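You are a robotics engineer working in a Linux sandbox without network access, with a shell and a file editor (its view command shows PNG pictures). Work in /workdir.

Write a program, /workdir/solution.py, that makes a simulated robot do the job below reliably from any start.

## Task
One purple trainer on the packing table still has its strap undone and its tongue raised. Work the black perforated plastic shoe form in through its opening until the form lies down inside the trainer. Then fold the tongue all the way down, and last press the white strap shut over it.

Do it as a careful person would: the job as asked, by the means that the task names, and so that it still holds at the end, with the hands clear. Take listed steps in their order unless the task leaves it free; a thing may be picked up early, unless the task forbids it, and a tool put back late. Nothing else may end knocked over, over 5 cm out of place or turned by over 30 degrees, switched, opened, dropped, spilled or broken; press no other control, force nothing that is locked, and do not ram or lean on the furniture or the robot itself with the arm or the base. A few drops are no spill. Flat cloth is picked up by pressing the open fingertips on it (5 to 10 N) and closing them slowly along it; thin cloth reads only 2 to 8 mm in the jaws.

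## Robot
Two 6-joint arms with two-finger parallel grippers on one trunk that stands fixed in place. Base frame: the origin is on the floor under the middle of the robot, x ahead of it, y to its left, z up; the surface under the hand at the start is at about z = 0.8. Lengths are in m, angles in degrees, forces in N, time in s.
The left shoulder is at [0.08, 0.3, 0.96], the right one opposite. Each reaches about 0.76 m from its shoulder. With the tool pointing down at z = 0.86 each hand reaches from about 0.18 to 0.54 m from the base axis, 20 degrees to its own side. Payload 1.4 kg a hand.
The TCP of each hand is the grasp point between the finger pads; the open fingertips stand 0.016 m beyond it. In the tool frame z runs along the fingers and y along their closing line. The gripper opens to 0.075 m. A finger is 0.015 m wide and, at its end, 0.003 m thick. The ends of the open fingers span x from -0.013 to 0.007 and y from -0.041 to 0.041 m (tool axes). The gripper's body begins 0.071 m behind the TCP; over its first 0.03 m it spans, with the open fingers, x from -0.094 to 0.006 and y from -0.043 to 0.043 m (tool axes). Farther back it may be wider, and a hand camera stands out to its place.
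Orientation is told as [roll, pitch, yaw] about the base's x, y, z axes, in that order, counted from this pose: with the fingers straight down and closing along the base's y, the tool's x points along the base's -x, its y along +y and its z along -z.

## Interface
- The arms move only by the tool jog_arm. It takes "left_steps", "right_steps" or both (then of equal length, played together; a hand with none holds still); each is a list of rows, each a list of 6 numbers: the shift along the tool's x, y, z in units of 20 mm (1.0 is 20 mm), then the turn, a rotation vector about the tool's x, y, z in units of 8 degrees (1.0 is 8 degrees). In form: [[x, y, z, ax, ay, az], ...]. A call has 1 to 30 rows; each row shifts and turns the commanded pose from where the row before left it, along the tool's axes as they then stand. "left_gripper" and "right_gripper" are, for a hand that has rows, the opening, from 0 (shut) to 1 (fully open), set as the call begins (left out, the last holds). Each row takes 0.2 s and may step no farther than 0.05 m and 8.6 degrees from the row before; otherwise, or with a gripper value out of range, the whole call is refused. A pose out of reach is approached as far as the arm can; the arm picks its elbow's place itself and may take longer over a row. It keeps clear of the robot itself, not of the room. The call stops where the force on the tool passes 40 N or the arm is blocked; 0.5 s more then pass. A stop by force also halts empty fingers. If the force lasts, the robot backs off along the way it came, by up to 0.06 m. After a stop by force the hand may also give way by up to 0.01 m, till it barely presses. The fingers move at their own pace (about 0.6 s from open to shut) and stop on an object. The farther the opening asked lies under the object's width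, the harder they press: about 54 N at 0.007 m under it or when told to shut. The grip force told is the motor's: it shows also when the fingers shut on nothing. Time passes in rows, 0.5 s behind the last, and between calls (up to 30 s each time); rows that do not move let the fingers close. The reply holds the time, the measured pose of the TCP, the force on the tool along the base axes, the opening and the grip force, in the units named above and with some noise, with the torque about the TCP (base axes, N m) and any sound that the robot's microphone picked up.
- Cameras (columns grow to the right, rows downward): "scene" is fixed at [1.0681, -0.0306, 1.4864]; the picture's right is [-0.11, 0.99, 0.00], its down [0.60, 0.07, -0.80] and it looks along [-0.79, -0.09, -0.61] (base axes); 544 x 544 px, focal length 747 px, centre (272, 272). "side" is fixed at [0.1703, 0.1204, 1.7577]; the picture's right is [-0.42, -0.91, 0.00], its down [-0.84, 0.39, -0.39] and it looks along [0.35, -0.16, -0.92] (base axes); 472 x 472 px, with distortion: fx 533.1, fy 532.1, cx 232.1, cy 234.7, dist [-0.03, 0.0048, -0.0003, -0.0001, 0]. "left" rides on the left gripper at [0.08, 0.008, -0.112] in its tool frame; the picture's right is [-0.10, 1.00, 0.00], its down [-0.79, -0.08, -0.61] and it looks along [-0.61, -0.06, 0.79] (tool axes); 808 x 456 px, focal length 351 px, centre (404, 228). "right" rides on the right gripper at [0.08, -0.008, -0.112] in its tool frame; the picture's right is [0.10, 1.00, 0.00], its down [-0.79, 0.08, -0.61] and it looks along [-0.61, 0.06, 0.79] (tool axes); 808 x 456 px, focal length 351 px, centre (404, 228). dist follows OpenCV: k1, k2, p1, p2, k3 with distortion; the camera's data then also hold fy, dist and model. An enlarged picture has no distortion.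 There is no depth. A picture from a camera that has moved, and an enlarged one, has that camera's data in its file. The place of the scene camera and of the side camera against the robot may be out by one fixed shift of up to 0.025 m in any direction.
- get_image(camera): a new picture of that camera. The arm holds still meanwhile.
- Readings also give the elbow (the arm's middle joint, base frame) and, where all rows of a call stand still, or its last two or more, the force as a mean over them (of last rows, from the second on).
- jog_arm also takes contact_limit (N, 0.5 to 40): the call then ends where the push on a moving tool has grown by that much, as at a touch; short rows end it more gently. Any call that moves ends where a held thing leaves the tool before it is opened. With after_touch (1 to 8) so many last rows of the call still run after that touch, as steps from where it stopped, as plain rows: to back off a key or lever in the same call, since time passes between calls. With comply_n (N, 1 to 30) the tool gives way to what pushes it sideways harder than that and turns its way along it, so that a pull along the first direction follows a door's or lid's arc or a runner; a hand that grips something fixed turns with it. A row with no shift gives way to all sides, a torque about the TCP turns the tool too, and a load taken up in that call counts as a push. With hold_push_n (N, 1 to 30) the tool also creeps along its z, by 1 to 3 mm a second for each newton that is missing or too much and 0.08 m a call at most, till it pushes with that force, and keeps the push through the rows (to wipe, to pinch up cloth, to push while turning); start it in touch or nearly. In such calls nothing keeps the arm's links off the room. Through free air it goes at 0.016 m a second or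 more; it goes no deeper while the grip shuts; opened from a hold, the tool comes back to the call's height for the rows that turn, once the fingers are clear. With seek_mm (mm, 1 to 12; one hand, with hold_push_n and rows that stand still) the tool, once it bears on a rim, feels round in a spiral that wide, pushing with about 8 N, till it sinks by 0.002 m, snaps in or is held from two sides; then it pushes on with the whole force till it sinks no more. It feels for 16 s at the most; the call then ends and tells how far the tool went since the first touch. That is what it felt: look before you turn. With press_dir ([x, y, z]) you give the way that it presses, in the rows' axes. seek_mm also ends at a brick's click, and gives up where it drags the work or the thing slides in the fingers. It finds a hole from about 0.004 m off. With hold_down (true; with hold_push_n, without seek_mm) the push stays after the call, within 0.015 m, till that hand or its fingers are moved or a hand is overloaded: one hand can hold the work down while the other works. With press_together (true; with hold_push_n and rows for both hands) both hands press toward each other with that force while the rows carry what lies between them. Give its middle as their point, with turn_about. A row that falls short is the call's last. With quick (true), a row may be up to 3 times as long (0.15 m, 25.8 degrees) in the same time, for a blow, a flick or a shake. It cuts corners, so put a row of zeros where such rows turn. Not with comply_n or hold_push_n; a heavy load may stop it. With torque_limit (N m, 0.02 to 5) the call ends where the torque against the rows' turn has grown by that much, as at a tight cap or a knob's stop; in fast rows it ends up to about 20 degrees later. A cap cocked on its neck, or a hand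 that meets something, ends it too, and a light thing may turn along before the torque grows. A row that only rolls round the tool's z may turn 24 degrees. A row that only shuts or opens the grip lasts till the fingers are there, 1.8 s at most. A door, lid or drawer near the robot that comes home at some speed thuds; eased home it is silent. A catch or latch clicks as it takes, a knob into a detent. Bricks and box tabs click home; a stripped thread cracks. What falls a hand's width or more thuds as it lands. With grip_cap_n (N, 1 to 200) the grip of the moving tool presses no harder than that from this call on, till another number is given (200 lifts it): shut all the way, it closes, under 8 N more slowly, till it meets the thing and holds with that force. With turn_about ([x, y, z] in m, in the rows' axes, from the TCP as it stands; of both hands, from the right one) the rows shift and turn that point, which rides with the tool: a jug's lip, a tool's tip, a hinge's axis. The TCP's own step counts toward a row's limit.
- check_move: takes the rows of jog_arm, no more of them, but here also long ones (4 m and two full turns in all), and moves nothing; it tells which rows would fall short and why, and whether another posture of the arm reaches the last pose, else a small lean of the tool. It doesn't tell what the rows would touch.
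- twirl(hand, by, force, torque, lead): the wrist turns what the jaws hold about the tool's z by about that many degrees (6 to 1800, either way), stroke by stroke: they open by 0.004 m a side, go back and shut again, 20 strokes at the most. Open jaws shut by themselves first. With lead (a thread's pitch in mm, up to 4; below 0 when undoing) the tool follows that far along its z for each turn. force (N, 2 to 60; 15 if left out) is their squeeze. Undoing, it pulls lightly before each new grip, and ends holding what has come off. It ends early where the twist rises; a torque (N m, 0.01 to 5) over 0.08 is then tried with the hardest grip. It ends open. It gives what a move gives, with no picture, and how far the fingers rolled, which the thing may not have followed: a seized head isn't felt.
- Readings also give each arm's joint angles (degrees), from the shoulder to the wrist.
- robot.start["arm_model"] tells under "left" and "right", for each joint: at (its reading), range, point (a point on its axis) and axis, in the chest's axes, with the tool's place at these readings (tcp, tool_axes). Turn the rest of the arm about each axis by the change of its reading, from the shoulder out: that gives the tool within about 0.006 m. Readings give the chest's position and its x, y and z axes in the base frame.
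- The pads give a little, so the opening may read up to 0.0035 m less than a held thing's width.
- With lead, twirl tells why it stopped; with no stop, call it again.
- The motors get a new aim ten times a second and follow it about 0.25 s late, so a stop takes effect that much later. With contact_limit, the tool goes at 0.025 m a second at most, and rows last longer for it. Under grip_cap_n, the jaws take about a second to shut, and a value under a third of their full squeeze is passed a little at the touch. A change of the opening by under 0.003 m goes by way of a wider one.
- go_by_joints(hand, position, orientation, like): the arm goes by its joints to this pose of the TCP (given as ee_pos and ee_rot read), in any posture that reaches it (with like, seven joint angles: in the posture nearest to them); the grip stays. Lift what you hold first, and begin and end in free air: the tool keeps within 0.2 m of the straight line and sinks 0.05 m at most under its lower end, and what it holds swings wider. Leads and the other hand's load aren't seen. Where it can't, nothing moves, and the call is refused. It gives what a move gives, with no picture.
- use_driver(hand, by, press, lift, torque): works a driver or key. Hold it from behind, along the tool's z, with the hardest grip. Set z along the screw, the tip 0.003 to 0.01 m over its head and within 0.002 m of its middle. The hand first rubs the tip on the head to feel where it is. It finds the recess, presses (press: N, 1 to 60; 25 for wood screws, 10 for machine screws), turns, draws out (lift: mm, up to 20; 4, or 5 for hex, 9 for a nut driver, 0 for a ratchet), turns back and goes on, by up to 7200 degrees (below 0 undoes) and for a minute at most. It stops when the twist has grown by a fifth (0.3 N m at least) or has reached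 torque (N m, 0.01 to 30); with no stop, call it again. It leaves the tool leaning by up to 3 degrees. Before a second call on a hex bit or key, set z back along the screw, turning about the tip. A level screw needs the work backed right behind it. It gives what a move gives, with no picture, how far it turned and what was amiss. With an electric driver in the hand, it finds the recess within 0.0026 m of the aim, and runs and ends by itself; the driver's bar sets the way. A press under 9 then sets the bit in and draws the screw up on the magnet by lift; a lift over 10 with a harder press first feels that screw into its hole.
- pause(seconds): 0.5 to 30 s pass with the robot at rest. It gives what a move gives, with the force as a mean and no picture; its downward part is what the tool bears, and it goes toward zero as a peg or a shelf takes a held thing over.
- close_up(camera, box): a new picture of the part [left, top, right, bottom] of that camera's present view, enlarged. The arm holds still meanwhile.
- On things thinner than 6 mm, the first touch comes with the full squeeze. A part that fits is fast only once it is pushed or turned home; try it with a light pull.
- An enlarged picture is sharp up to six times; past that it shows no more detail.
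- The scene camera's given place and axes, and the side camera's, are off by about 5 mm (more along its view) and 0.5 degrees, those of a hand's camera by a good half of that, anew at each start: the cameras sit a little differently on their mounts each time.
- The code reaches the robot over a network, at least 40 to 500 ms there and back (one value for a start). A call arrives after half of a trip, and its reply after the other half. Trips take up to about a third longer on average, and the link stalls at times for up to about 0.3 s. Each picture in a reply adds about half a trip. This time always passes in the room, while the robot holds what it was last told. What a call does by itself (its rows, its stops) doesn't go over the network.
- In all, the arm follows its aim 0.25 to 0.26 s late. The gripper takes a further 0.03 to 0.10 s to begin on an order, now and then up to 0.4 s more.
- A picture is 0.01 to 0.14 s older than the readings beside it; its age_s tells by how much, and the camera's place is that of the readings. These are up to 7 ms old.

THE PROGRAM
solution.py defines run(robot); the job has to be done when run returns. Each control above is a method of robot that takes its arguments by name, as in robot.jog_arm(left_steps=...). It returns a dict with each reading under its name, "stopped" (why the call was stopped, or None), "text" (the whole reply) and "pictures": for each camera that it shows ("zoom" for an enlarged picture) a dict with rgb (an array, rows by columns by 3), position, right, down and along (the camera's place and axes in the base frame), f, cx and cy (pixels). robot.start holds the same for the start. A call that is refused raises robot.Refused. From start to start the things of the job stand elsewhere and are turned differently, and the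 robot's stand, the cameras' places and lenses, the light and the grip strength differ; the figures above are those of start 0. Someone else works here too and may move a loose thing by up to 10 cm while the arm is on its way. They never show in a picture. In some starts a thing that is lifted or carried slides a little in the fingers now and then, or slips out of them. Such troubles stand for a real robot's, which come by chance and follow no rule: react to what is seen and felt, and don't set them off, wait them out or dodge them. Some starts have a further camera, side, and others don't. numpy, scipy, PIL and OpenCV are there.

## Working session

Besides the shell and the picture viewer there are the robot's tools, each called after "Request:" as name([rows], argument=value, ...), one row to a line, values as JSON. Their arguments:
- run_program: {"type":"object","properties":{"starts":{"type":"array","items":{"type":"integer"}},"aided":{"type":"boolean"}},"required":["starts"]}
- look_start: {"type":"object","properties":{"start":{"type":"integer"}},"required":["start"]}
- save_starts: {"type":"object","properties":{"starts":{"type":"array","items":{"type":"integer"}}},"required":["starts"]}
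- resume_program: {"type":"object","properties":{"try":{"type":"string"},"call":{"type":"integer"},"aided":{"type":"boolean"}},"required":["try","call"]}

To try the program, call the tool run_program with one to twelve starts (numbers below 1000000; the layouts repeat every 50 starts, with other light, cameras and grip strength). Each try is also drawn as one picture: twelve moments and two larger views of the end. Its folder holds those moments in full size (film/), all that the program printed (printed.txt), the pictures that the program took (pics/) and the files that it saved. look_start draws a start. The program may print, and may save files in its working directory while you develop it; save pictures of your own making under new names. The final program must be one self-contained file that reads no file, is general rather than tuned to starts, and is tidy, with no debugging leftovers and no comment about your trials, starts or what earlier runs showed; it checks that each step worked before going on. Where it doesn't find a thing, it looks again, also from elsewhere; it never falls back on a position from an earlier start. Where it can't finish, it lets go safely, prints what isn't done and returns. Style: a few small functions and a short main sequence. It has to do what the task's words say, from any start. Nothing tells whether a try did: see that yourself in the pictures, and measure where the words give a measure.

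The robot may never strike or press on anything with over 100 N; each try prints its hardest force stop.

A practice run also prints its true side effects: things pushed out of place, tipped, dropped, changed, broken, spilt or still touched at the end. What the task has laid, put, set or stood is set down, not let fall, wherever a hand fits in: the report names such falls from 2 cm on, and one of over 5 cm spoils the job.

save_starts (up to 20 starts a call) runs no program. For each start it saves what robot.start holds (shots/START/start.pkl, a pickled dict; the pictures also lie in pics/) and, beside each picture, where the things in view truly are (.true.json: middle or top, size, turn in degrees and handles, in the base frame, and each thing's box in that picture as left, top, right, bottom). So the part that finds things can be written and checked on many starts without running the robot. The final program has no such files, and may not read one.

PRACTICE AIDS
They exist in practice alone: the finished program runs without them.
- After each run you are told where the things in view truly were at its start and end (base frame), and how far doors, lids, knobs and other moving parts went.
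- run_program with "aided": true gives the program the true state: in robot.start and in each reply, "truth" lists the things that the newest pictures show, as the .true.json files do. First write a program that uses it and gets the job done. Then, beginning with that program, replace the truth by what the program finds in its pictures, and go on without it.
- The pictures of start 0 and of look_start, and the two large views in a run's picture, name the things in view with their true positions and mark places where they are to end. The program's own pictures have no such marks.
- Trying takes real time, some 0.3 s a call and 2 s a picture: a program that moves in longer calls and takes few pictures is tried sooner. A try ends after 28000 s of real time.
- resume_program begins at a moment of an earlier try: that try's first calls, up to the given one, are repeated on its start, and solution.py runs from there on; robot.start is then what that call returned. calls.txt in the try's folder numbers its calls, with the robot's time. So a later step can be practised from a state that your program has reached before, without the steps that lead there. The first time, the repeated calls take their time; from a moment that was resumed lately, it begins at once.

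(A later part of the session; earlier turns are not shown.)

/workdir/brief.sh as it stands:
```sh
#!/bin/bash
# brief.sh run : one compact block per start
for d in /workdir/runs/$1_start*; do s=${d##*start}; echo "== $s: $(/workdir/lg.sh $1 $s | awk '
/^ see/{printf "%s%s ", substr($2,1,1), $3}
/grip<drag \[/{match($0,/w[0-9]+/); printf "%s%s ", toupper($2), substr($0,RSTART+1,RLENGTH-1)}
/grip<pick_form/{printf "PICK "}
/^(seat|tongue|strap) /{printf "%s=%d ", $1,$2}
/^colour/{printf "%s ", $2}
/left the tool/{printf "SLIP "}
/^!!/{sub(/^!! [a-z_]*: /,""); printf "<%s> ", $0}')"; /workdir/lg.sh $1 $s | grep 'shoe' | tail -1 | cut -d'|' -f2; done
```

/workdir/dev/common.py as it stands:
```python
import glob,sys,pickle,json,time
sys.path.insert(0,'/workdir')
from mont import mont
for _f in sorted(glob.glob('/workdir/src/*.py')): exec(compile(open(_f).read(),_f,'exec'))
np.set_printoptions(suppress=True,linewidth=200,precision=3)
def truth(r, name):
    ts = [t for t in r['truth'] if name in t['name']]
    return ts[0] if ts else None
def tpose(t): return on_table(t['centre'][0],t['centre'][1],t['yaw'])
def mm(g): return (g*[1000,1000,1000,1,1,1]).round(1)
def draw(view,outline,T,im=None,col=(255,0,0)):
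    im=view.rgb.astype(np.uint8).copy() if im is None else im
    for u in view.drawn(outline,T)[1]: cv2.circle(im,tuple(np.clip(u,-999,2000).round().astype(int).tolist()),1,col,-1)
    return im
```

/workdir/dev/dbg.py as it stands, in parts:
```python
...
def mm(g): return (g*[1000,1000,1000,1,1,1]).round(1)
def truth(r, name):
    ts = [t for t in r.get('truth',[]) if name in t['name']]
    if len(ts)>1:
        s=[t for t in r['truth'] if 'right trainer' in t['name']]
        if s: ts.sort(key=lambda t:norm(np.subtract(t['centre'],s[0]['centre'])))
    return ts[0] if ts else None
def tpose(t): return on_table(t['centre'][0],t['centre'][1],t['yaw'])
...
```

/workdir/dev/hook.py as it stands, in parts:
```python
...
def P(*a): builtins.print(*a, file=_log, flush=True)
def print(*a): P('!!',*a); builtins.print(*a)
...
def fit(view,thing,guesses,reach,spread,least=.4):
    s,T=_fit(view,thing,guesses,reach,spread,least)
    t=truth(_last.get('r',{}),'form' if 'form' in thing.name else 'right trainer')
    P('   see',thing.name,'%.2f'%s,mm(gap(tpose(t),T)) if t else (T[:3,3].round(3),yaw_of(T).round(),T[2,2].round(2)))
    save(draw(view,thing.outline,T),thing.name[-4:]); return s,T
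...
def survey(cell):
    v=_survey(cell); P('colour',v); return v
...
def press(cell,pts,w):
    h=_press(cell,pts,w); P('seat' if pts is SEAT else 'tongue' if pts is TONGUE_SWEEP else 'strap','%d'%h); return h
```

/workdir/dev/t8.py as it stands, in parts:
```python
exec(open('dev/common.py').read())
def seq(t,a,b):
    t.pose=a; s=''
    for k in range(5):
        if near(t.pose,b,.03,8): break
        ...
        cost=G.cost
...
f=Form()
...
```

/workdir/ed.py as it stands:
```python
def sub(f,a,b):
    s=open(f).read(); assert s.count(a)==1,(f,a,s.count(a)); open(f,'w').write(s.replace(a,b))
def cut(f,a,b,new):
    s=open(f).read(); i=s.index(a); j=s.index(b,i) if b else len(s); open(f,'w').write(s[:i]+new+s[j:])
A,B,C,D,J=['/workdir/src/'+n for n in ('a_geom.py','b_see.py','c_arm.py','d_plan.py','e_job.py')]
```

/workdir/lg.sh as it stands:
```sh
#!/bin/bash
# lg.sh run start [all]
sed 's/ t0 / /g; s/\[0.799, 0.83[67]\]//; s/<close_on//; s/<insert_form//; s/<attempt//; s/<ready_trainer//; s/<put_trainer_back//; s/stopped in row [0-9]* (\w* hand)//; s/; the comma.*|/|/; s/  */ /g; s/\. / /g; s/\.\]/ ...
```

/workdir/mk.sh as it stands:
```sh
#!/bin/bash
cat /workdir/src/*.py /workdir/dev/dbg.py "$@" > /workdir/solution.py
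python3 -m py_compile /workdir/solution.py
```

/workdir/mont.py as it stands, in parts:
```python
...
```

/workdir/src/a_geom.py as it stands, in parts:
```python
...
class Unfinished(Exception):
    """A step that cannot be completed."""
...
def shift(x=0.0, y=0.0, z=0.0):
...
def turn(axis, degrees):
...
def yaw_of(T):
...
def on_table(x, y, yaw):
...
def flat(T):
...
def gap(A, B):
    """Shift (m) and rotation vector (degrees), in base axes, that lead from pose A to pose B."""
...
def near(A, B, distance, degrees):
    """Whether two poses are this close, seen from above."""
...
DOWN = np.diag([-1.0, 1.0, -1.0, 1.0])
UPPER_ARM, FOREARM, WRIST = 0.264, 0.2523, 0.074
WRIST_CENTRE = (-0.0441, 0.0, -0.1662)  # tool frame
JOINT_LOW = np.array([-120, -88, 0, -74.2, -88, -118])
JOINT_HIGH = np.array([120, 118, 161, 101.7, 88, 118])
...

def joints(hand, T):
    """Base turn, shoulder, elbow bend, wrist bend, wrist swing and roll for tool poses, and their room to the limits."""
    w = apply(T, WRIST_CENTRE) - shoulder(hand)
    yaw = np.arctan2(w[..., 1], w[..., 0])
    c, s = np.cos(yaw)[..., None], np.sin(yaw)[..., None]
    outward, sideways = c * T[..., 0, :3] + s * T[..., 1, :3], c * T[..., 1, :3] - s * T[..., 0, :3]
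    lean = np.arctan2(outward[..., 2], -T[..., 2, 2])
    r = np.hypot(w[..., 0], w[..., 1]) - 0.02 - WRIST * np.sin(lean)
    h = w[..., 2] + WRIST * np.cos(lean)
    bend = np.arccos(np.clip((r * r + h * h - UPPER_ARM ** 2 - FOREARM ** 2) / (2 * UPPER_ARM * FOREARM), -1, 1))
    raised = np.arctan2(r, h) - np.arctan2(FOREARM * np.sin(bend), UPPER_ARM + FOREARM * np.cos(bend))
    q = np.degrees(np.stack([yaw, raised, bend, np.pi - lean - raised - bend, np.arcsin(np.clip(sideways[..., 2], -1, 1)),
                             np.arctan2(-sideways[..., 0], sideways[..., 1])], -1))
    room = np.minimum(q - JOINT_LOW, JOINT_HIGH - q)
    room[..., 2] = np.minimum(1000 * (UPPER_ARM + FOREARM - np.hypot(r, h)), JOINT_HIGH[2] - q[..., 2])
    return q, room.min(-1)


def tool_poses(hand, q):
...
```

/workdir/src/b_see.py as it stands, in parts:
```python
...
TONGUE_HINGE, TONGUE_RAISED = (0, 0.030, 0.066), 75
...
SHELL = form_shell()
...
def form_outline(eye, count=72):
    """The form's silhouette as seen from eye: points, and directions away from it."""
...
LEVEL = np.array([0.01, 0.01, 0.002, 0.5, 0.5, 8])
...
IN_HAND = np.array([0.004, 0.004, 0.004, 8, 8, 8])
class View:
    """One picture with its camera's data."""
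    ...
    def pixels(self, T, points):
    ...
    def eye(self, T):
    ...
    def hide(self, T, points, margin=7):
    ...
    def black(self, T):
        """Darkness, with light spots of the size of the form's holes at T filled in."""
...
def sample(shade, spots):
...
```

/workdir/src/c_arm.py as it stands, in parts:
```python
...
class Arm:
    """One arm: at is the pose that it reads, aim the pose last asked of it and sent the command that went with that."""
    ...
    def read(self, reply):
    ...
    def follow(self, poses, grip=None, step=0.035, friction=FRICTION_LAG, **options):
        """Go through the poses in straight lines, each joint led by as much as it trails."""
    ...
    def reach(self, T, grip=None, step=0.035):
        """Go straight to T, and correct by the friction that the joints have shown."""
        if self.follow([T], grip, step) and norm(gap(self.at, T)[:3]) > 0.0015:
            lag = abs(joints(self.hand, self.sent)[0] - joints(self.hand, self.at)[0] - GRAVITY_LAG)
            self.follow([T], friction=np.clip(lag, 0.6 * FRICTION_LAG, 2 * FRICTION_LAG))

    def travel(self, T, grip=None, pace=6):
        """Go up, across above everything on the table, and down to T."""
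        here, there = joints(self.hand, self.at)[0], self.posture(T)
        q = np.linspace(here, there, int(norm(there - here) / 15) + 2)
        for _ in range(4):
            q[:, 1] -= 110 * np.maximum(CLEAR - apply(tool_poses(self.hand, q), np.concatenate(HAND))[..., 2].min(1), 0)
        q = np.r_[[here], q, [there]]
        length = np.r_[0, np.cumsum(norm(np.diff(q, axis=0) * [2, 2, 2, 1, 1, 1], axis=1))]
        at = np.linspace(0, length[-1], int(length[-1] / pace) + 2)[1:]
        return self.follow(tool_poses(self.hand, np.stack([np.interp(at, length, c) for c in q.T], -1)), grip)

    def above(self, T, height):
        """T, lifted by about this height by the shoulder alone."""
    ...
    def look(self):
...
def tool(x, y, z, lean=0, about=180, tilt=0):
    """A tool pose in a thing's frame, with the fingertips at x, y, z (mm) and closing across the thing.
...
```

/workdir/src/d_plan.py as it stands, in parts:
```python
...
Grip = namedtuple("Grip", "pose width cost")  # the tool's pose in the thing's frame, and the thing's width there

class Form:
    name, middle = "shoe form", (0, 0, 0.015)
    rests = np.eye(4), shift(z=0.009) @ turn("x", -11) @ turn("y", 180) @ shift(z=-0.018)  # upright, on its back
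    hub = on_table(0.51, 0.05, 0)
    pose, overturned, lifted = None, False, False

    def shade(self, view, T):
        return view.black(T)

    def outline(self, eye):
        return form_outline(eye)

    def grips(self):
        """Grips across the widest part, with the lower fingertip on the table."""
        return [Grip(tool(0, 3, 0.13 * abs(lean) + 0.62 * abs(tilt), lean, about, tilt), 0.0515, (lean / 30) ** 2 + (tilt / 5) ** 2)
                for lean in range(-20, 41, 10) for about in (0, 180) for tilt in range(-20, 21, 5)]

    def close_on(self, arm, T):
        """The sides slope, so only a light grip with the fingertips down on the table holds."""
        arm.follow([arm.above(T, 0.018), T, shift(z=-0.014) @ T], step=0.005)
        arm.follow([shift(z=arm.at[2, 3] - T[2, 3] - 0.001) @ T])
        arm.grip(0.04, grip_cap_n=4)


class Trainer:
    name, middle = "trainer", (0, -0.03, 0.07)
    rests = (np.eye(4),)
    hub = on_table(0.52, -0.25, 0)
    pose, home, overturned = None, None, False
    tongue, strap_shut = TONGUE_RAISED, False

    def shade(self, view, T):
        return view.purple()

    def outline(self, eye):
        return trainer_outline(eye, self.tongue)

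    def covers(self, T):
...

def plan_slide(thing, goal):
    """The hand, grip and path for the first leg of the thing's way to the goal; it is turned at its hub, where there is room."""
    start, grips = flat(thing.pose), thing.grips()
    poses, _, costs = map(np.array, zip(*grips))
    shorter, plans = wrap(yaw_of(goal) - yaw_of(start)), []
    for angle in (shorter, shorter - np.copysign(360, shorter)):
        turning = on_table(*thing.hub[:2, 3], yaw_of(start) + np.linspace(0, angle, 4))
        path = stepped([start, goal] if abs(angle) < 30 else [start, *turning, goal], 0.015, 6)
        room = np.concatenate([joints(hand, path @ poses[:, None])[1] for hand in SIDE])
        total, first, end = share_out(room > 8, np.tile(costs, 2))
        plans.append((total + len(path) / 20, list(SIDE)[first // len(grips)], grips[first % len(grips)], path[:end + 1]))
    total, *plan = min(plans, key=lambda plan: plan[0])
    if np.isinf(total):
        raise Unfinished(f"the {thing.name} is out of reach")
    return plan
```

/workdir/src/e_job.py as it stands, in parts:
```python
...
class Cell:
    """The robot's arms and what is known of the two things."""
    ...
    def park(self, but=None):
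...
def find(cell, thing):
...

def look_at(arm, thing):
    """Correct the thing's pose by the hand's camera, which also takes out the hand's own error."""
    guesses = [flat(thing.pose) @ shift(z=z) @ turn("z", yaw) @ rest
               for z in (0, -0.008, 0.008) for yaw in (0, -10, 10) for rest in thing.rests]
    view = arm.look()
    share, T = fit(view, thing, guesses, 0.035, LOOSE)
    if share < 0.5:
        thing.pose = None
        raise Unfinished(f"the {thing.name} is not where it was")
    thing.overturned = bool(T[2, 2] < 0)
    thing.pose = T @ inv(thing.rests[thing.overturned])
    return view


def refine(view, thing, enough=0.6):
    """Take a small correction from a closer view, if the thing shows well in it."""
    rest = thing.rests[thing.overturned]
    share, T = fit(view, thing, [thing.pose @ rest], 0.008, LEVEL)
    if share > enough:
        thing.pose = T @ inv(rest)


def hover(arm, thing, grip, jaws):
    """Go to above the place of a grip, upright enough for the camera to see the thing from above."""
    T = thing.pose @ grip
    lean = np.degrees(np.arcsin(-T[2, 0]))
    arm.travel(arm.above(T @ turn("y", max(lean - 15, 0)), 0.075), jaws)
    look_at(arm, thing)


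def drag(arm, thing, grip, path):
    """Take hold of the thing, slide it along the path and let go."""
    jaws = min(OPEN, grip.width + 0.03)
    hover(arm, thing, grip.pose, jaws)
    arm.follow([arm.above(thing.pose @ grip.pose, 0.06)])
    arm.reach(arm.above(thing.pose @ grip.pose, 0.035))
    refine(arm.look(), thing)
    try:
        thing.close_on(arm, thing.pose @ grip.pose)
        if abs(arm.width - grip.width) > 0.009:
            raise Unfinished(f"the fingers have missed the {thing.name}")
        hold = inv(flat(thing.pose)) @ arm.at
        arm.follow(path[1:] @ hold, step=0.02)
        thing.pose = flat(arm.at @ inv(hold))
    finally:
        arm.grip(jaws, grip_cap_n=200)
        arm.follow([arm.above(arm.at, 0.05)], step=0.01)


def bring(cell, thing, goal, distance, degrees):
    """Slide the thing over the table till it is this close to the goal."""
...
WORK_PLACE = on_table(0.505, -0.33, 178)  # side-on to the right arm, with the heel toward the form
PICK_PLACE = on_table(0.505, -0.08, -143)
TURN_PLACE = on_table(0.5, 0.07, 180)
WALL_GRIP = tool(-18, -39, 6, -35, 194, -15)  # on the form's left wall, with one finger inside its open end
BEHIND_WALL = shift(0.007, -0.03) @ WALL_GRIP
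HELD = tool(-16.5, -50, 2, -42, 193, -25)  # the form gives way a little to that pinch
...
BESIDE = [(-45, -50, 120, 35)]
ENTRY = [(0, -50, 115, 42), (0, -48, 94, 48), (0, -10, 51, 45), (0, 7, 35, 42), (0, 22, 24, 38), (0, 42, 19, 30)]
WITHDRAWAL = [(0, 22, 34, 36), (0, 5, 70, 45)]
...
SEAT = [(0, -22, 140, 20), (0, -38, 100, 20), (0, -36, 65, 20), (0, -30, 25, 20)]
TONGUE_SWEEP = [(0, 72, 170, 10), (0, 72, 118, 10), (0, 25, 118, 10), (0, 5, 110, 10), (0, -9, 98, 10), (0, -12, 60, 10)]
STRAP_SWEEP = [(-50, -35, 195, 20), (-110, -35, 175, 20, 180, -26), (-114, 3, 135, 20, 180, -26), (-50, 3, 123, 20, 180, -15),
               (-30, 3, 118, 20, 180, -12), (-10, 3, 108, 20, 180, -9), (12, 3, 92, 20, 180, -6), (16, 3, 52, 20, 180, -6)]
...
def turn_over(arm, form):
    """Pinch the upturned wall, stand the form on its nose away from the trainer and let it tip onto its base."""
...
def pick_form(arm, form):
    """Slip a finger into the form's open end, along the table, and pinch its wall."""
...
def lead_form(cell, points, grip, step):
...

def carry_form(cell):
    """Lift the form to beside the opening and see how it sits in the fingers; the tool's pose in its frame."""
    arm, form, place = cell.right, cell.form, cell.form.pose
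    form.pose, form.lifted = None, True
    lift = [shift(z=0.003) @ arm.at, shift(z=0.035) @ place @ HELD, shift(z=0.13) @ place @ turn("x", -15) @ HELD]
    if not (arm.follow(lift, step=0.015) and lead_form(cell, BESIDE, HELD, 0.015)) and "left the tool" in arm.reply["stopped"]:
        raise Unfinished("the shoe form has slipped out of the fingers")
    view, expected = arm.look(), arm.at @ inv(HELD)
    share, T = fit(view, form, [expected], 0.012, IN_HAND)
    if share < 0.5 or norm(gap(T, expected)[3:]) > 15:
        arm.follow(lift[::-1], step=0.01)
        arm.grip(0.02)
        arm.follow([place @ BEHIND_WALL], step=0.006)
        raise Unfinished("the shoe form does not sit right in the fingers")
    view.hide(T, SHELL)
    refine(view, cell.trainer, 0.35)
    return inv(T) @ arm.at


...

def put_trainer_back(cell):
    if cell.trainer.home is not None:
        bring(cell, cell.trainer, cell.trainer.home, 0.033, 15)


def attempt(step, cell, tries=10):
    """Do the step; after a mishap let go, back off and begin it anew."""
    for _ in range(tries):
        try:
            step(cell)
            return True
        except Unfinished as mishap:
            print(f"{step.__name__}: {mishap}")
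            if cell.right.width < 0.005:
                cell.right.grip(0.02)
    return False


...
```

```bash
cd /workdir && cp -r src old/src4 && cat > e_.py <<'EOF'
from ed import *
sub(A,'''UPPER_ARM, FOREARM, WRIST = 0.264, 0.2523, 0.074
''','''UPPER_ARM, FOREARM, WRIST = 0.264, 0.2523, 0.074
STRETCH = UPPER_ARM + FOREARM - 0.008  # with a straighter elbow the arm neither follows nor feels well
''')
sub(A,"1000 * (UPPER_ARM + FOREARM - np.hypot(r, h))","1000 * (STRETCH - np.hypot(r, h))")
sub(C,'''        return self.follow(tool_poses(self.hand, np.stack([np.interp(at, length, c) for c in q.T], -1)), grip)
''','''        if not self.follow(tool_poses(self.hand, np.stack([np.interp(at, length, c) for c in q.T], -1)), grip):
            raise Unfinished("the arm was stopped on its way")
        if self.miss() > 0.015:
            self.restate()

    def miss(self):
        return norm(gap(self.at, self.aim)[:3])

    def restate(self):
        """Rows are relative, so one that fell short shifts all later ones; giving the pose outright undoes that."""
        angles = Rotation.from_matrix((self.aim @ DOWN)[:3, :3]).as_euler("xyz", degrees=True)
        self.read(self.robot.go_by_joints(hand=self.hand, position=self.aim[:3, 3].tolist(), orientation=angles.tolist(),
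                                          like=list(self.reply[self.hand + "_joint angles"])))
        self.sent = self.aim
''')
sub(C,"and norm(gap(self.at, T)[:3]) > 0.0015:","and self.miss() > 0.0015:")
cut(D,"class Form:","class Trainer:",'''class Form:
    name, middle = "shoe form", (0, 0, 0.015)
    rests = np.eye(4), shift(z=0.009) @ turn("x", -11) @ turn("y", 180) @ shift(z=-0.018)  # upright, on its back
    hub = on_table(0.51, 0.05, 0)
    sure = 0.65  # so much of its outline has to show
    bearing = 0.009  # how far below its grip the hand aims while it slides the thing
    pose, overturned, lifted = None, False, False

    def shade(self, view, T):
        return view.black(T)

    def outline(self, eye):
        return form_outline(eye)

    def grips(self):
        """Grips across the widest part, with the lower fingertip on the table; for more reach, both fingertips on the ridge."""
        across = [Grip(tool(0, 3, 0.13 * abs(lean) + 0.62 * abs(tilt), lean, about, tilt), 0.0515, (lean / 30) ** 2 + (tilt / 5) ** 2)
                  for lean in range(-20, 41, 10) for about in (0, 180) for tilt in range(-10, 11, 5)]
        return across + [Grip(tool(0, 0, 27, lean, 90 * side, 12 * side), 0.04, RIDGE_COST + (lean / 40) ** 2)
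                         for lean in range(0, 51, 10) for side in (-1, 1)]

    def close_on(self, arm, T):
        """The sides slope, so only a light grip with the fingertips right down holds."""
        arm.follow([arm.above(T, 0.018), T, shift(z=-0.014) @ T], step=0.005)
        arm.follow([shift(z=arm.at[2, 3] - T[2, 3] - 0.001) @ T])
        arm.grip(0.04, grip_cap_n=4)

RIDGE_COST = 3
''')
sub(D,'''    hub = on_table(0.52, -0.25, 0)
''','''    hub = on_table(0.52, -0.25, 0)
    sure, bearing = 0.4, 0
''')
sub(J,'''    if share < 0.5:
        thing.pose = None
        raise Unfinished(f"the {thing.name} is not where it was")
''','''    if share < thing.sure:
        raise gone(thing)
''')
sub(J,'''def look_at(arm''','''def gone(thing):
    thing.pose = None
    return Unfinished(f"the {thing.name} is not where it was")


def look_at(arm''')
cut(J,"def refine(","def hover",'''def refine(view, thing, enough=0.6):
    """Make sure from a closer view that the thing is still there, and take a small correction if it shows well."""
    rest = thing.rests[thing.overturned]
    share, T = fit(view, thing, [thing.pose @ rest], 0.008, LEVEL)
    if share < 0.28:
        raise gone(thing)
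    if share > enough:
        thing.pose = T @ inv(rest)


''')
sub(J,"arm.follow(path[1:] @ hold, step=0.02)","arm.follow(shift(z=-thing.bearing) @ [flat(thing.pose), *path[1:]] @ hold, step=0.02)")
cut(J,"def carry_form(","def put_trainer_back",'''def hold_on_form(cell):
    """See how the form sits in the fingers and that the trainer is still there; the tool's pose in the form's frame."""
    arm = cell.right
    view, expected = arm.look(), arm.at @ inv(HELD)
    share, T = fit(view, cell.form, [expected], 0.012, IN_HAND)
    if share < 0.5 or norm(gap(T, expected)[3:]) > 15:
        raise Unfinished("the shoe form does not sit right in the fingers")
    view.hide(T, SHELL)
    refine(view, cell.trainer, 0.35)
    return inv(T) @ arm.at


def carry_form(cell):
    """Lift the pinched form, lead it into the opening, nose first, and let go; or else lay it back on the table."""
    arm, form, place = cell.right, cell.form, cell.form.pose
    form.pose, form.lifted = None, True
    lift = np.array([shift(z=0.003) @ arm.at, shift(z=0.035) @ place @ HELD, shift(z=0.13) @ place @ turn("x", -15) @ HELD])
    if not (arm.follow(lift, step=0.015) and lead_form(cell, BESIDE, HELD, 0.015)) and "left the tool" in arm.reply["stopped"]:
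        raise Unfinished("the shoe form has slipped out of the fingers")
    try:
        grip = hold_on_form(cell)
        lead_form(cell, ENTRY, grip, 0.005)
        if arm.miss() > 0.025:
            lead_form(cell, ENTRY[2::-1], grip, 0.005)
            raise Unfinished("the shoe form has not gone into the opening")
    except Unfinished:
        arm.follow(LAY_BACK @ lift[::-1], step=0.01)
        arm.grip(0.02)
        arm.follow([LAY_BACK @ place @ BEHIND_WALL], step=0.006)
        raise
    arm.grip(0.01)
    lead_form(cell, WITHDRAWAL, grip, 0.004)


def fetch_form(cell):
    arm, form = cell.right, cell.form
    bring(cell, cell.trainer, WORK_PLACE, 0.03, 12)
    bring(cell, form, PICK_PLACE, 0.02, 6)
    survey(cell)
    hover(arm, form, WALL_GRIP, 0.018)
    if not near(form.pose, PICK_PLACE, 0.03, 11):
        raise Unfinished("the shoe form is not at its place")
    if form.overturned:
        turn_over(arm, form)
        raise Unfinished("the shoe form had to be turned over")
    pick_form(arm, form)
    carry_form(cell)


def insert_form(cell):
    if not cell.form.lifted or survey(cell) != "black":
        fetch_form(cell)
    if press(cell, SEAT, 0.016) > 70 or survey(cell) != "black":
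        raise Unfinished("the shoe form does not lie in the trainer")


def fold_tongue(cell):
    survey(cell)
    if press(cell, TONGUE_SWEEP, 0.02) < 100:
        cell.trainer.tongue = 0
    if cell.trainer.tongue or survey(cell) == "black":
        cell.trainer.tongue = TONGUE_RAISED
        raise Unfinished("the tongue is not down")


def press_strap(cell):
    survey(cell)
    if press(cell, STRAP_SWEEP, 0) > 106 or survey(cell) != "white":
        raise Unfinished("the strap is not shut")
    cell.trainer.strap_shut = True


''')
sub(J,'''TURN_PLACE = on_table(0.5, 0.07, 180)
''','''TURN_PLACE = on_table(0.5, 0.07, 180)
LAY_BACK = shift(-0.015, 0.03)  # from the pick place, away from the trainer
''')
cut(J,"def attempt(",None,'''def clear_hands(cell):
    cell.park()


def attempt(step, cell, tries=10):
    """Do the step; after a mishap let go and begin it anew."""
    for _ in range(tries):
        try:
            step(cell)
            return True
        except (Unfinished, cell.robot.Refused) as mishap:
            print(f"{step.__name__}: {mishap}")
            if cell.right.width < 0.005:
                cell.right.grip(0.02)
    return False


def run(robot):
    cell = Cell(robot)
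    steps = [insert_form, fold_tongue, press_strap]
    while steps and attempt(steps[0], cell):
        steps.pop(0)
    steps += [step for step in (put_trainer_back, clear_hands) if not attempt(step, cell)]
    if steps:
        print("Not done:", ", ".join(step.__name__ for step in steps))
''')
EOF
python3 e_.py && cat >> dev/hook.py <<'EOF'
_colour=View.colour
def _colour2(self,T):
    spots = self.pixels(T, [*product((-0.003, 0, 0.003), (-0.005, 0, 0.005), [0])])
    c=np.median(sample(np.moveaxis(cv2.GaussianBlur(self.rgb,(0,0),.8),2,0).copy(), spots[None]), (1, 2))
    r=_colour(self,T); P('rgb',r,c.round(),'%.2f'%(np.log(c+12)@[.5,-1,.5])); return r
View.colour=_colour2
_restate=Arm.restate
def _restate2(self):
    m=mm(gap(self.aim,self.at)); _restate(self); P('RESTATE',m,mm(gap(self.aim,self.at)))
Arm.restate=_restate2
EOF
sed -i 's|/left the tool/|/^RESTATE/{printf "RESTATE "}\n/passed its limit/{printf "FORCE "}\n/left the tool/|' brief.sh
python3 dev/t8.py; cat dev/t11.py; python3 dev/t11.py
```

```text
0.42  0.05  l      r      r      l      l      l      ll     ll     ll     rl     rl     l     
0.56  0.00  l      l      l      l      l      rl     rl     ll     rl     rl     rl     rl    
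0.61  0.00  r4     l      l      l      rl     rl     l4l    ll     ll     rl     rl     rl    
0.61  0.26  l3l    l      l      l      l      l      l3l    ll     ll     ll     ll     ll    
0.66  0.10  l4l    l5     l      l      X      l4l    l4l    l4l    ll     ll     l4l    l4l   
0.62 -0.15  r3     r3     r      rl     rl     rl     r3rl   r3ll   rl     rl     rl     rl    
1457
0.45 -0.10  r      r      r      r      r      r      r      r      r      r      r      r     
0.52 -0.03  r      r      r      r      r      r      rr     rr     rr     r      r      r     
0.57 -0.15  r      r      r      r      r      r      rr     rr     r      r      r      r     
0.60 -0.05  r5     lr     r      r      r      r      rr     r9r    r6r    r6r    r5     r5    
0.62 -0.20  r3     r      r      r      r      rr     rr     rr     rr     r      r      r     
0.65 -0.12  r7     r3     r      r      r      rr     r3r    X      r9r    r7r    r7r    r7    
0.66 -0.05  l9r    l3r    lr     r      r      rr     r8r    X      X      r9r    X      r9r   
505
0.45 -0.10  r      r      r      r      r      r      r      r      r      r      r      r     
0.52 -0.03  r      r      r      r      r      r      rr     rl     r      r      r      r     
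0.57 -0.15  r      r      r      r      r      r      rr     r      r      r      r      r     
0.60 -0.05  rr7    r6     r      r      r      r      rr     rrl5   rr3    r      r      r     
0.62 -0.20  r6     r      r      r      r      rr     rr     rr5    r      r      r      r     
0.65 -0.12  r9     r4     r      r      r      rr     rr6    rr9    rr4    r      r      r3    
0.66 -0.05  r9     rl9    r4     r      r      rr5    rr9    rr9    rr8    rr4    rr3    rr5   
23.03813886642456
exec(open('dev/common.py').read())
class A: hand='right'
def need(poses):
    worst=0
    for T in stepped(list(poses),.02,6):
        across = unit(np.cross(T[:3, 3] - shoulder('right'), (0, 0, 1)))
        q, room = joints('right', pose(T[:3, 3], (spin(np.outer(np.arange(50), across)) @ T)[:, :3, :3]))
        worst=max(worst,99 if room.max()<0 else np.argmax(room >= min(2, room.max())))
    return worst
fp=lambda pts:np.array([pose(np.divide(nose, 1000)) @ turn("x", -pitch) @ shift(y=-0.0535)@HELD for *nose, pitch in pts])
tp=lambda pts:np.array([tool(*p) for p in pts])
sets=[fp(BESIDE),fp(ENTRY),tp([VIEWPOINT]),tp(SEAT),tp(TONGUE_SWEEP),tp(STRAP_SWEEP)]
for dx,dy in ((0,0),(.03,0),(-.03,0),(0,.03),(0,-.03)):
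    print(dx,dy,' | '.join('%d: '%yaw+' '.join('%d'%need(on_table(.505+dx,-.33+dy,yaw)@s) for s in sets) for yaw in (-192,-180,-172,-168)))
for dx,dy in ((0,0),(.03,0),(-.03,0),(0,.03),(0,-.03)):
    print(dx,dy,[(yaw,int(need(on_table(.505+dx,-.08+dy,yaw)@np.array([BEHIND_WALL,WALL_GRIP])))) for yaw in (-154,-143,-132)])
0 0 -192: 2 0 8 0 4 14 | -180: 0 0 8 2 7 15 | -172: 0 0 8 4 9 16 | -168: 0 0 9 4 10 16
0.03 0 -192: 9 0 12 3 8 20 | -180: 0 0 12 5 10 21 | -172: 0 0 12 7 12 21 | -168: 0 0 12 8 13 21
-0.03 0 -192: 0 0 5 0 2 9 | -180: 0 0 5 0 4 11 | -172: 0 0 6 0 6 12 | -168: 0 0 6 1 7 13
0 0.03 -192: 5 0 8 0 3 13 | -180: 0 0 8 1 6 14 | -172: 0 0 8 3 8 15 | -168: 0 0 8 3 9 16
0 -0.03 -192: 0 0 9 0 6 15 | -180: 0 0 9 3 8 16 | -172: 0 0 9 5 10 17 | -168: 0 0 9 6 25 49
0 0 [(-154, 0), (-143, 0), (-132, 0)]
0.03 0 [(-154, 0), (-143, 0), (-132, 0)]
-0.03 0 [(-154, 0), (-143, 0), (-132, 0)]
0 0.03 [(-154, 0), (-143, 0), (-132, 0)]
0 -0.03 [(-154, 0), (-143, 0), (-132, 0)]
```

```bash
cd /workdir && cat > e_.py <<'EOF'
from ed import *
sub(A,"def joints(hand, T):","def joints(hand, T, stretch=STRETCH):")
sub(A,"1000 * (STRETCH - np.hypot","1000 * (stretch - np.hypot")
sub(D,"def plan_slide(thing, goal):","def plan_slide(thing, goal, stretch=STRETCH):")
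sub(D,"joints(hand, path @ poses[:, None])","joints(hand, path @ poses[:, None], stretch)")
sub(D,'''    if np.isinf(total):
        raise Unfinished(f"the {thing.name} is out of reach")
    return plan
''','''    if np.isfinite(total):
        return plan
    if stretch > STRETCH + 0.035:
        raise Unfinished(f"the {thing.name} is out of reach")
    return plan_slide(thing, goal, stretch + 0.012)  # the fingers will lean outward to make up for that
''')
EOF
python3 e_.py; python3 dev/t8.py | sed -n '5p;13,14p'; cat > dev/e22.py <<'EOF'
_ps=plan_slide
def plan_slide(t,g,*a):
    r=_ps(t,g,*a); P('plan',r[0],'w',r[1].width,'cost %.1f'%r[1].cost,'to',r[2][-1][:2,3],yaw_of(r[2][-1]).round()); return r
_drag=drag
def drag(arm,thing,grip,path):
    _drag(arm,thing,grip,path); r=arm.robot.get_image(camera='scene'); t=truth(r,'form'); P('END err',mm(gap(path[-1],tpose(t))))
def run(robot):
    global RIDGE_COST
    cell=Cell(robot)
    find(cell,cell.trainer)
    RIDGE_COST=-2
    for goal in (on_table(.52,.12,-90),on_table(.6,.2,-170),on_table(.5,.1,-140)):
        try: bring(cell,cell.form,goal,.02,6)
        except Unfinished as e: print(e)
EOF
./mk.sh dev/hook.py dev/e22.py
```

```text
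0.66  0.10  l4l    l5     l      l      l5l    l4l    l4l    l4l    ll     ll     l4l    l4l   
0.65 -0.12  r7     r3     r      r      r      rr     r3r    r9r    r9r    r7r    r7r    r7    
0.66 -0.05  l9r    l3r    lr     r      r      rr     r8r    r9r9r  r9r    r9r    r9r    r9r   
```

Request:
run_program(starts=[57], aided=true)

```text
start 57: the program ran to its end; ended at 124 s after 46 calls; force stops 0; side effects: none; picture: runs/047_start57/film.png
truly, at the start (base frame, m): small shoe form middle [0.605, 0.075, 0.818], turned -166.0 degrees; small purple right trainer middle [0.452, -0.105, 0.852], turned 12.0 degrees; shoe tongue middle [0.446, -0.072, 0.903], turned to 75.0 degrees (shut 0.0, open 75.0); hook-and-loop strap middle [0.393, -0.115, 0.882], turned to 88.0 degrees (shut 0.0, open 88.0); inner side of the collar middle [0.432, -0.144, 0.871], turned to -0.0 degrees (shut 0.0, open 28.0); strap end middle [0.373, -0.118, 0.936], turned to 70.4 degrees (shut 0.0, open 70.0); outer side of the collar middle [0.487, -0.131, 0.871], turned to -0.0 degrees (shut 0.0, open 28.0); check card middle [0.73, 0.19, 0.8], turned -88.0 degrees; outer side of the collar middle [0.765, -0.379, 0.871], turned to -0.0 degrees (shut 0.0, open 28.0); inner side of the collar middle [0.77, -0.435, 0.871], turned to -0.0 degrees (shut 0.0, open 28.0); crepe rubber block middle [0.71, 0.06, 0.81], turned -78.0 degrees; strap end middle [0.802, -0.373, 0.869], turned to -0.0 degrees (shut 0.0, open 70.0); shoe tongue middle [0.797, -0.405, 0.879], turned to -0.0 degrees (shut 0.0, open 75.0); small purple left trainer middle [0.801, -0.405, 0.852], turned -86.0 degrees; hook-and-loop strap middle [0.805, -0.422, 0.883], turned to -0.0 degrees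 (shut 0.0, open 88.0); top drawer middle [0.662, 0.58, 0.661], slid to 0.0 (shut 0.0, open 0.415)
truly, at the end (base frame, m): small shoe form middle [0.606, 0.086, 0.818], turned -164.0 degrees; small purple right trainer middle [0.452, -0.105, 0.852], turned 12.0 degrees; shoe tongue middle [0.446, -0.072, 0.903], turned to 75.0 degrees (shut 0.0, open 75.0); hook-and-loop strap middle [0.393, -0.115, 0.882], turned to 88.0 degrees (shut 0.0, open 88.0); check card middle [0.73, 0.19, 0.8], turned -88.0 degrees; crepe rubber block middle [0.71, 0.06, 0.81], turned -78.0 degrees; nail brush middle [0.83, 0.07, 0.816], turned -10.0 degrees; rubber stamp middle [0.87, 0.24, 0.838], turned -85.0 degrees; outer side of the collar middle [0.487, -0.131, 0.871], turned to -0.0 degrees (shut 0.0, open 28.0); strap end middle [0.373, -0.118, 0.936], turned to 70.4 degrees (shut 0.0, open 70.0); inner side of the collar middle [0.432, -0.144, 0.871], turned to -0.0 degrees (shut 0.0, open 28.0); ink pad middle [1.02, 0.21, 0.808], turned -90.0 degrees
truly, parts that move: shoe tongue turns from 0 (shut) to 75 (open) degrees: 75 at the start, 75 to 75 on the way, 75 at the end; hook-and-loop strap turns from 0 (shut) to 88 (open) degrees: 88 at the start, 88 to 88 on the way, 88 at the end; inner side of the collar turns from 0 (shut) to 28 (open) degrees: -0 at the start, -0 to -0 on the way, -0 at the end; strap end turns from 0 (shut) to 70 (open) degrees: 70.4 at the start, 70.4 to 70.4 on the way, 70.4 at the end; outer side of the collar turns from 0 (shut) to 28 (open) degrees: -0 at the start, -0 to -0 on the way, -0 at the end; outer side of the collar turns from 0 (shut) to 28 (open) degrees: -0 at the start, -0 to -0 on the way, -0 at the end; inner side of the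 collar turns from 0 (shut) to 28 (open) degrees: -0 at the start, -0 to -0 on the way, -0 at the end; strap end turns from 0 (shut) to 70 (open) degrees: -0 at the start, -0 to -0 on the way, -0 at the end
the shoe form is not where it was
the shoe form is not where it was
```

```bash
cd /workdir && ./lg.sh 047 57 | cut -c1-330 | head -70
```

```text
 see trainer .96 [-10.1 4.3 -0 -0.1 -0 -0 ]
 see form .90 [-10.3 3.9 -0.3 0 0 0 ]
plan left w .04 cost -1 to [.51 .05] 58.0
27s l travel<hover [1.6 -4.2 0.2] w70 F2 | shoe [.452 -.105] 12 form [187 144 18] y-178 
 see form .98 [14.2 -18.6 17.4 -2.9 -2.2 3 ]
 see form .93 [7.7 -19.9 15.2 -2.9 -2.2 5.4]
36s l close_on<drag [1 -1.1 14.7] w70 F4 | shoe [.452 -.105] 12 form [188 144 18] y-178 
41s l grip<drag [0.4 0.5 5.8] w40 F0 | shoe [.452 -.105] 12 form [187 144 18] y-178 
49s l drag<drag [17.8 -4.5 2.2] w40 F-2 | shoe [.452 -.105] 12 form [188 145 18] y-178 
53s l grip<drag<drag [20.9 -6.4 2.6] w70 F0 | 
END err [96 26 0 0 0 136.1]
plan left w .04 cost -1 to [.52 .12] -90.0
 see form .20 [-21.7 -19 39.1 148.8 84 4.5]
!! the form is not where it was
RESTATE [-19.4 3.1 -36.3 -1.2 -6.2 0.5] [-0.7 0.1 -0.9 0.3 -0.5 0.2]
 see form .93 [-18.8 5.5 26.4 47 -172.6 -17.2]
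plan left w .04 cost -1 to [0.6 0.2] -170.0
 see form .80 [11.3 -17.4 18.9 -0.8 -0.7 6.9]
 see form .87 [5.6 -21 15.9 -0.7 -0.7 11.6]
100s l close_on<drag [3.2 -1.5 14.6] w70 F4 | shoe [.452 -.105] 12 form [189 146 18] y-178 
106s l grip<drag [2.4 -0.4 8.3] w40 F0 | shoe [.452 -.105] 12 form [190 147 18] y-178 
109s l drag<drag [0.4 0.9 -0.6] w40 F-2 | shoe [.452 -.105] 12 form [190 155 18] y-176 
111s l grip<drag<drag [-0 0.8 -1 ] w70 F-1 | 
END err [6 -114 0 0 0 6]
plan left w .04 cost -1.4 to [0.5 0.1] -140.0
 see form .18 [57.9 84.6 37 -41.9 173.8 16.2]
!! the form is not where it was
```

```bash
cd /workdir && sed -i 's/    RIDGE_COST=-2/    RIDGE_COST=-2; Form.bearing=.025/; s/for goal in (.*/for goal in (on_table(.54,.12,-150),on_table(.58,.2,-170)):/' dev/e22.py && ./mk.sh dev/hook.py dev/e22.py
```

```text
(no output)
```

Request:
run_program(starts=[57], aided=true)

```text
start 57: the program ran to its end; ended at 233 s after 115 calls; force stops 0; side effects: none; picture: runs/048_start57/film.png
truly, at the start (base frame, m): small shoe form middle [0.605, 0.075, 0.818], turned -166.0 degrees; small purple right trainer middle [0.452, -0.105, 0.852], turned 12.0 degrees; shoe tongue middle [0.446, -0.072, 0.903], turned to 75.0 degrees (shut 0.0, open 75.0); hook-and-loop strap middle [0.393, -0.115, 0.882], turned to 88.0 degrees (shut 0.0, open 88.0); inner side of the collar middle [0.432, -0.144, 0.871], turned to -0.0 degrees (shut 0.0, open 28.0); strap end middle [0.373, -0.118, 0.936], turned to 70.4 degrees (shut 0.0, open 70.0); outer side of the collar middle [0.487, -0.131, 0.871], turned to -0.0 degrees (shut 0.0, open 28.0); check card middle [0.73, 0.19, 0.8], turned -88.0 degrees; outer side of the collar middle [0.765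, -0.379, 0.871], turned to -0.0 degrees (shut 0.0, open 28.0); inner side of the collar middle [0.77, -0.435, 0.871], turned to -0.0 degrees (shut 0.0, open 28.0); crepe rubber block middle [0.71, 0.06, 0.81], turned -78.0 degrees; strap end middle [0.802, -0.373, 0.869], turned to -0.0 degrees (shut 0.0, open 70.0); shoe tongue middle [0.797, -0.405, 0.879], turned to -0.0 degrees (shut 0.0, open 75.0); small purple left trainer middle [0.801, -0.405, 0.852], turned -86.0 degrees; hook-and-loop strap middle [0.805, -0.422, 0.883], turned to -0.0 degrees (shut 0.0, open 88.0); top drawer middle [0.662, 0.58, 0.661], slid to 0.0 (shut 0.0, open 0.415)
truly, at the end (base frame, m): small shoe form middle [0.611, 0.198, 0.818], turned -159.0 degrees; small purple right trainer middle [0.452, -0.105, 0.852], turned 12.0 degrees; shoe tongue middle [0.446, -0.072, 0.903], turned to 75.0 degrees (shut 0.0, open 75.0); hook-and-loop strap middle [0.393, -0.115, 0.882], turned to 88.0 degrees (shut 0.0, open 88.0); check card middle [0.73, 0.19, 0.8], turned -88.0 degrees; crepe rubber block middle [0.71, 0.06, 0.81], turned -78.0 degrees; nail brush middle [0.83, 0.07, 0.816], turned -10.0 degrees; rubber stamp middle [0.87, 0.24, 0.838], turned -85.0 degrees; outer side of the collar middle [0.487, -0.131, 0.871], turned to -0.0 degrees (shut 0.0, open 28.0); strap end middle [0.373, -0.118, 0.936], turned to 70.4 degrees (shut 0.0, open 70.0); inner side of the collar middle [0.432, -0.144, 0.871], turned to -0.0 degrees (shut 0.0, open 28.0); sponge middle [0.98, 0.07, 0.816]; ink pad middle [1.02, 0.21, 0.808], turned -90.0 degrees
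truly, parts that move: shoe tongue turns from 0 (shut) to 75 (open) degrees: 75 at the start, 75 to 75 on the way, 75 at the end; hook-and-loop strap turns from 0 (shut) to 88 (open) degrees: 88 at the start, 88 to 88 on the way, 88 at the end; inner side of the collar turns from 0 (shut) to 28 (open) degrees: -0 at the start, -0 to -0 on the way, -0 at the end; strap end turns from 0 (shut) to 70 (open) degrees: 70.4 at the start, 70.4 to 70.4 on the way, 70.4 at the end; outer side of the collar turns from 0 (shut) to 28 (open) degrees: -0 at the start, -0 to -0 on the way, -0 at the end; outer side of the collar turns from 0 (shut) to 28 (open) degrees: -0 at the start, -0 to -0 on the way, -0 at the end; inner side of the collar turns from 0 (shut) to 28 (open) degrees: -0 at the start, -0 to -0 on the way, -0 at the end; strap end turns from 0 (shut) to 70 (open) degrees: -0 at the start, -0 to -0 on the way, -0 at the end
the shoe form does not get to its place
```

```bash
cd /workdir && ./lg.sh 048 57 | cut -c1-330 | head -70
```

```text
 see trainer .96 [-10.1 4.3 0 -0.1 -0 -0 ]
 see form .90 [-10.3 3.9 -0.3 0 0 0 ]
plan left w .04 cost -1 to [.54 .12] -150.0
26s l travel<hover [0.8 -3.4 2.4] w70 F0 | shoe [.452 -.105] 12 form [187 144 18] y-178 
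 see form .96 [14.4 -18 17.3 -2.9 -2.1 3.1]
 see form .95 [7.9 -17.8 14.9 -2.9 -2.1 5.4]
34s l close_on<drag [1.9 -1 15 ] w70 F3 | shoe [.452 -.105] 12 form [189 144 18] y-178 
35s l close_on<drag [0.8 2 2.7] w70 F-1 | shoe [.452 -.105] 12 form [187 146 18] y-177 
40s l grip<drag [-1.4 3.3 6.3] w40 F-0 | 
42s l drag<drag [15.3 -8.3 18.6] w40 F2 | shoe [.452 -.105] 12 form [158 204 18] y-169 
45s l grip<drag<drag [15.3 -8.6 18.8] w70 F0 | 
END err [24 7 0 0 0 -7]
plan left w .04 cost -1 to [.54 .12] -150.0
 see form .83 [13.3 -13.1 10.6 -0.6 -2.3 4.6]
 see form .94 [5.5 -14.7 10.9 -0.6 -2.3 9.1]
67s l close_on<drag [-0.1 0.9 4.3] w70 F1 | shoe [.452 -.105] 12 form [157 205 18] y-169 
72s l grip<drag [-0.3 1.2 5.3] w40 F0 | 
74s l drag<drag [17.3 -5 27.2] w40 F4 | shoe [.452 -.105] 12 form [156 208 18] y-168 
76s l grip<drag<drag [9 -3.8 21.2] w70 F2 | shoe [.452 -.105] 12 form [155 208 18] y-168 
79s l drag<drag [-5.2 3 2.4] w70 F-2 | shoe [.452 -.105] 12 form [155 209 18] y-168 
END err [20 12 0 0 0 -6]
plan left w .04 cost -1 to [.54 .12] -150.0
 see form .87 [12 -13.1 11.2 -1.3 -1.3 5.2]
 see form .92 [5.8 -15.3 11 -1.3 -1.3 9 ]
97s l close_on<drag [0.3 -1.1 13.6] w70 F3 | shoe [.452 -.105] 12 form [157 209 18] y-168 
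98s l close_on<drag [-2.8 1.9 3.2] w70 F-1 | shoe [.452 -.105] 12 form [157 209 18] y-169 
103s l grip<drag [-0.8 0.9 5.3] w40 F1 | 
104s l drag<drag [18.2 -4 26.9] w40 F3 | shoe [.452 -.105] 12 form [157 212 18] y-168 
107s l grip<drag<drag [18.6 -4.3 27.3] w70 F4 | shoe [.452 -.105] 12 form [154 214 18] y-167 
110s l drag<drag [-5 2.9 3.8] w70 F-2 | shoe [.452 -.105] 12 form [152 214 18] y-166 
END err [16 16 0 0 0 -4]
plan left w .04 cost -1 to [.54 .12] -150.0
 see form .86 [12.4 -13 11.2 -1.2 -1.5 4.5]
 see form .93 [5.7 -16 10.8 -1.2 -1.5 8.6]
127s l close_on<drag [1.2 -1.1 12.8] w70 F3 | shoe [.452 -.105] 12 form [154 214 18] y-167 
128s l close_on<drag [-0.5 1 2.3] w70 F-1 | shoe [.452 -.105] 12 form [153 215 18] y-167 
132s l grip<drag [-1.4 1.4 3.1] w40 F0 | shoe [.452 -.105] 12 form [152 218 18] y-167 
134s l drag<drag [16.3 -3.6 28.6] w40 F4 | shoe [.452 -.105] 12 form [154 219 18] y-167 
137s l grip<drag<drag [18.2 -5.1 29.5] w70 F4 | shoe [.452 -.105] 12 form [152 219 18] y-167 
140s l drag<drag [-3.7 3.1 5.6] w70 F-1 | shoe [.452 -.105] 12 form [151 219 18] y-167 
END err [14 21 0 0 0 -5]
plan left w .04 cost -1 to [.54 .12] -150.0
 see form .80 [12.2 -11.9 10.5 -1.3 -1.5 5 ]
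 see form .95 [5.7 -15 10.5 -1.3 -1.6 9.1]
157s l close_on<drag [0.8 -0.7 13.7] w70 F4 | shoe [.452 -.105] 12 form [151 220 18] y-167 
163s l grip<drag [-0.9 1.3 3.2] w40 F-0 | 
164s l drag<drag [16.2 -1 28.1] w40 F5 | shoe [.452 -.105] 12 form [155 221 18] y-166 
167s l grip<drag<drag [17.3 -2.8 28.9] w70 F5 | shoe [.452 -.105] 12 form [153 222 18] y-166 
170s l drag<drag [-4.7 3.7 4.3] w70 F-2 | shoe [.452 -.105] 12 form [151 223 18] y-166 
END err [13 24 0 0 0 -4]
plan left w .04 cost -1 to [.54 .12] -150.0
 see form .82 [13 -12.5 10.2 -1.3 -1.6 4.8]
 see form .93 [5.8 -15.7 10.7 -1.3 -1.7 8.3]
188s l close_on<drag [2 -1.1 12.4] w70 F4 | shoe [.452 -.105] 12 form [155 223 18] y-167 
189s l close_on<drag [0.1 0.9 2.4] w70 F-0 | shoe [.452 -.105] 12 form [153 224 18] y-167 
193s l grip<drag [0 1.4 2.4] w40 F0 | shoe [.452 -.105] 12 form [155 230 18] y-171 
195s l drag<drag [9.3 -2.4 14.2] w40 F1 | shoe [.452 -.105] 12 form [165 234 18] y-172 
198s l grip<drag<drag [3 -2.2 9 ] w70 F0 | 
END err [25 38 0 0 0 -10]
!! the form does not get to its place
plan left w .04 cost -1 to [.58 0.2 ] -170.0
 see form .93 [14 -10.5 9 -1.2 -3.2 2.9]
 see form .84 [5.6 -13.6 12.2 -1.2 -3.3 5.9]
218s l close_on<drag [2.6 1 16.2] w70 F5 | shoe [.452 -.105] 12 form [168 234 18] y-172 
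220s l close_on<drag [-2.3 2.2 1.2] w70 F1 | shoe [.452 -.105] 12 form [167 234 18] y-172 
225s l grip<drag [-1.8 2.9 1.7] w40 F-0 | shoe [.452 -.105] 12 form [169 239 18] y-174 
227s l drag<drag [1.8 -4.9 6.4] w40 F-2 | shoe [.452 -.105] 12 form [218 264 18] y-171 
230s l grip<drag<drag [1.1 4 8 ] w70 F2 | shoe [.452 -.105] 12 form [219 263 18] y-171 
END err [31 -2 0 0 0 11]
```

```bash
cd /workdir && cat > dev/t12.py <<'EOF'
exec(open('dev/common.py').read())
RIDGE_COST=-2
f=Form(); f.pose=on_table(.595,.079,-166)
h,G,path=plan_slide(f,on_table(.52,.12,-90))
hold=shift(z=.012)@G.pose
class A: hand=h
for T in path[::2]@hold: print(joints(h,T)[0].round(),joints(h,T)[1].round())
s=pickle.load(open('shots/0/start.pkl','rb'))
print([(j['range']) for j in s['arm_model']['left']['joints']] if 'joints' in s['arm_model']['left'] else s['arm_model']['left'])
EOF
python3 dev/t12.py
```

```text
[-31.  62.  30.  62.  34.  33.] 10.0
[-33.  56.  42.  59.  35.  36.] 26.0
[-36.  52.  51.  57.  37.  39.] 41.0
[-39.  48.  57.  56.  38.  42.] 46.0
[-38.  42.  69.  42.  32.  28.] 56.0
[-37.  37.  77.  31.  26.  15.] 62.0
[-35.  34.  84.  24.  18.   3.] 70.0
[-33.  32.  87.  20.   9.  -8.] 74.0
[-30.  31.  89.  18.  -1. -19.] 72.0
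[-28.  31.  89.  19. -10. -30.] 72.0
[-25.  33.  86.  24. -19. -41.] 69.0
[-23.  35.  81.  31. -27. -54.] 61.0
[-21.  39.  74.  42. -34. -68.] 50.0
[-20.  44.  63.  56. -39. -83.] 35.0
[-19.  52.  49.  73. -41. -99.] 19.0
{'at': [0.27, 26.65, 0.0, 93.25, 60.14, 90.36, -0.3], 'range': [[-148.0, 173.0], [-88.0, 118.0], [0.0, 0.0], [2.0, 175.0], [-88.0, 88.0], [2.0, 178.0], [-118.0, 118.0]], 'point': [[0.06, 0.3, -0.0409], [0.08, 0.2999, 0.0], [0.08, 0.2999, 0.0], [0.1984, 0.2993, 0.236], [0.4407, 0.2982, 0.1658], [0.4802, 0.298, 0.0918], [0.4406, 0.2984, 0.0565]], 'axis': [[0.0, 0.0, -1.0], [0.0047, 1.0, 0.0], [0.0, 0.0, 0.0], [0.0047, 1.0, 0.0], [0.0047, 1.0, 0.0], [1.0, -0.0047, -0.0007], [0.0007, -0.0063, 1.0]], 'slides': [False, False, False, False, False, False, False], 'tcp': [0.3965, 0.2997, -0.0744], 'tool_axes': [[-1.0, 0.01, 0.0008], [0.01, 0.9999, 0.0063], [-0.0007, 0.0063, -1.0]]}
```

```bash
cd /workdir && cat > dev/chk.py <<'EOF'
_s4=Arm.send
_seen=set()
def _send4(self,rows,grip,**o):
    ok=True
    for k in range(0,len(rows),30):
        part=rows[k:k+30]
        if abs(part).max()>0:
            r=self.robot.check_move(**{self.hand+'_steps':part.tolist()})
            t=' '.join(l for l in r['text'].splitlines() if not l.startswith(('left_','right_','time','chest','truth')) and 'allow a turn' not in l)
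            import re
            key=re.sub(r'[-0-9.]+','',t)
            if key not in _seen or 'short' in t: P('CHK',len(part),t[:400])
            _seen.add(key)
        ok=_s4(self,part,grip,**o)
        P('      q',joints(self.hand,self.at)[0].round(),(joints(self.hand,self.at)[0]-joints(self.hand,self.sent)[0]).round(1) if k+30>=len(rows) else '')
        if not ok: break
    return ok
Arm.send=_send4
EOF
sed -i 's/; Form.bearing=.025//; s/for goal in (.*/for goal in (on_table(.52,.12,-90),):/' dev/e22.py && echo "    cell.park()" >> dev/e22.py && ./mk.sh dev/hook.py dev/chk.py dev/e22.py
```

```text
(no output)
```

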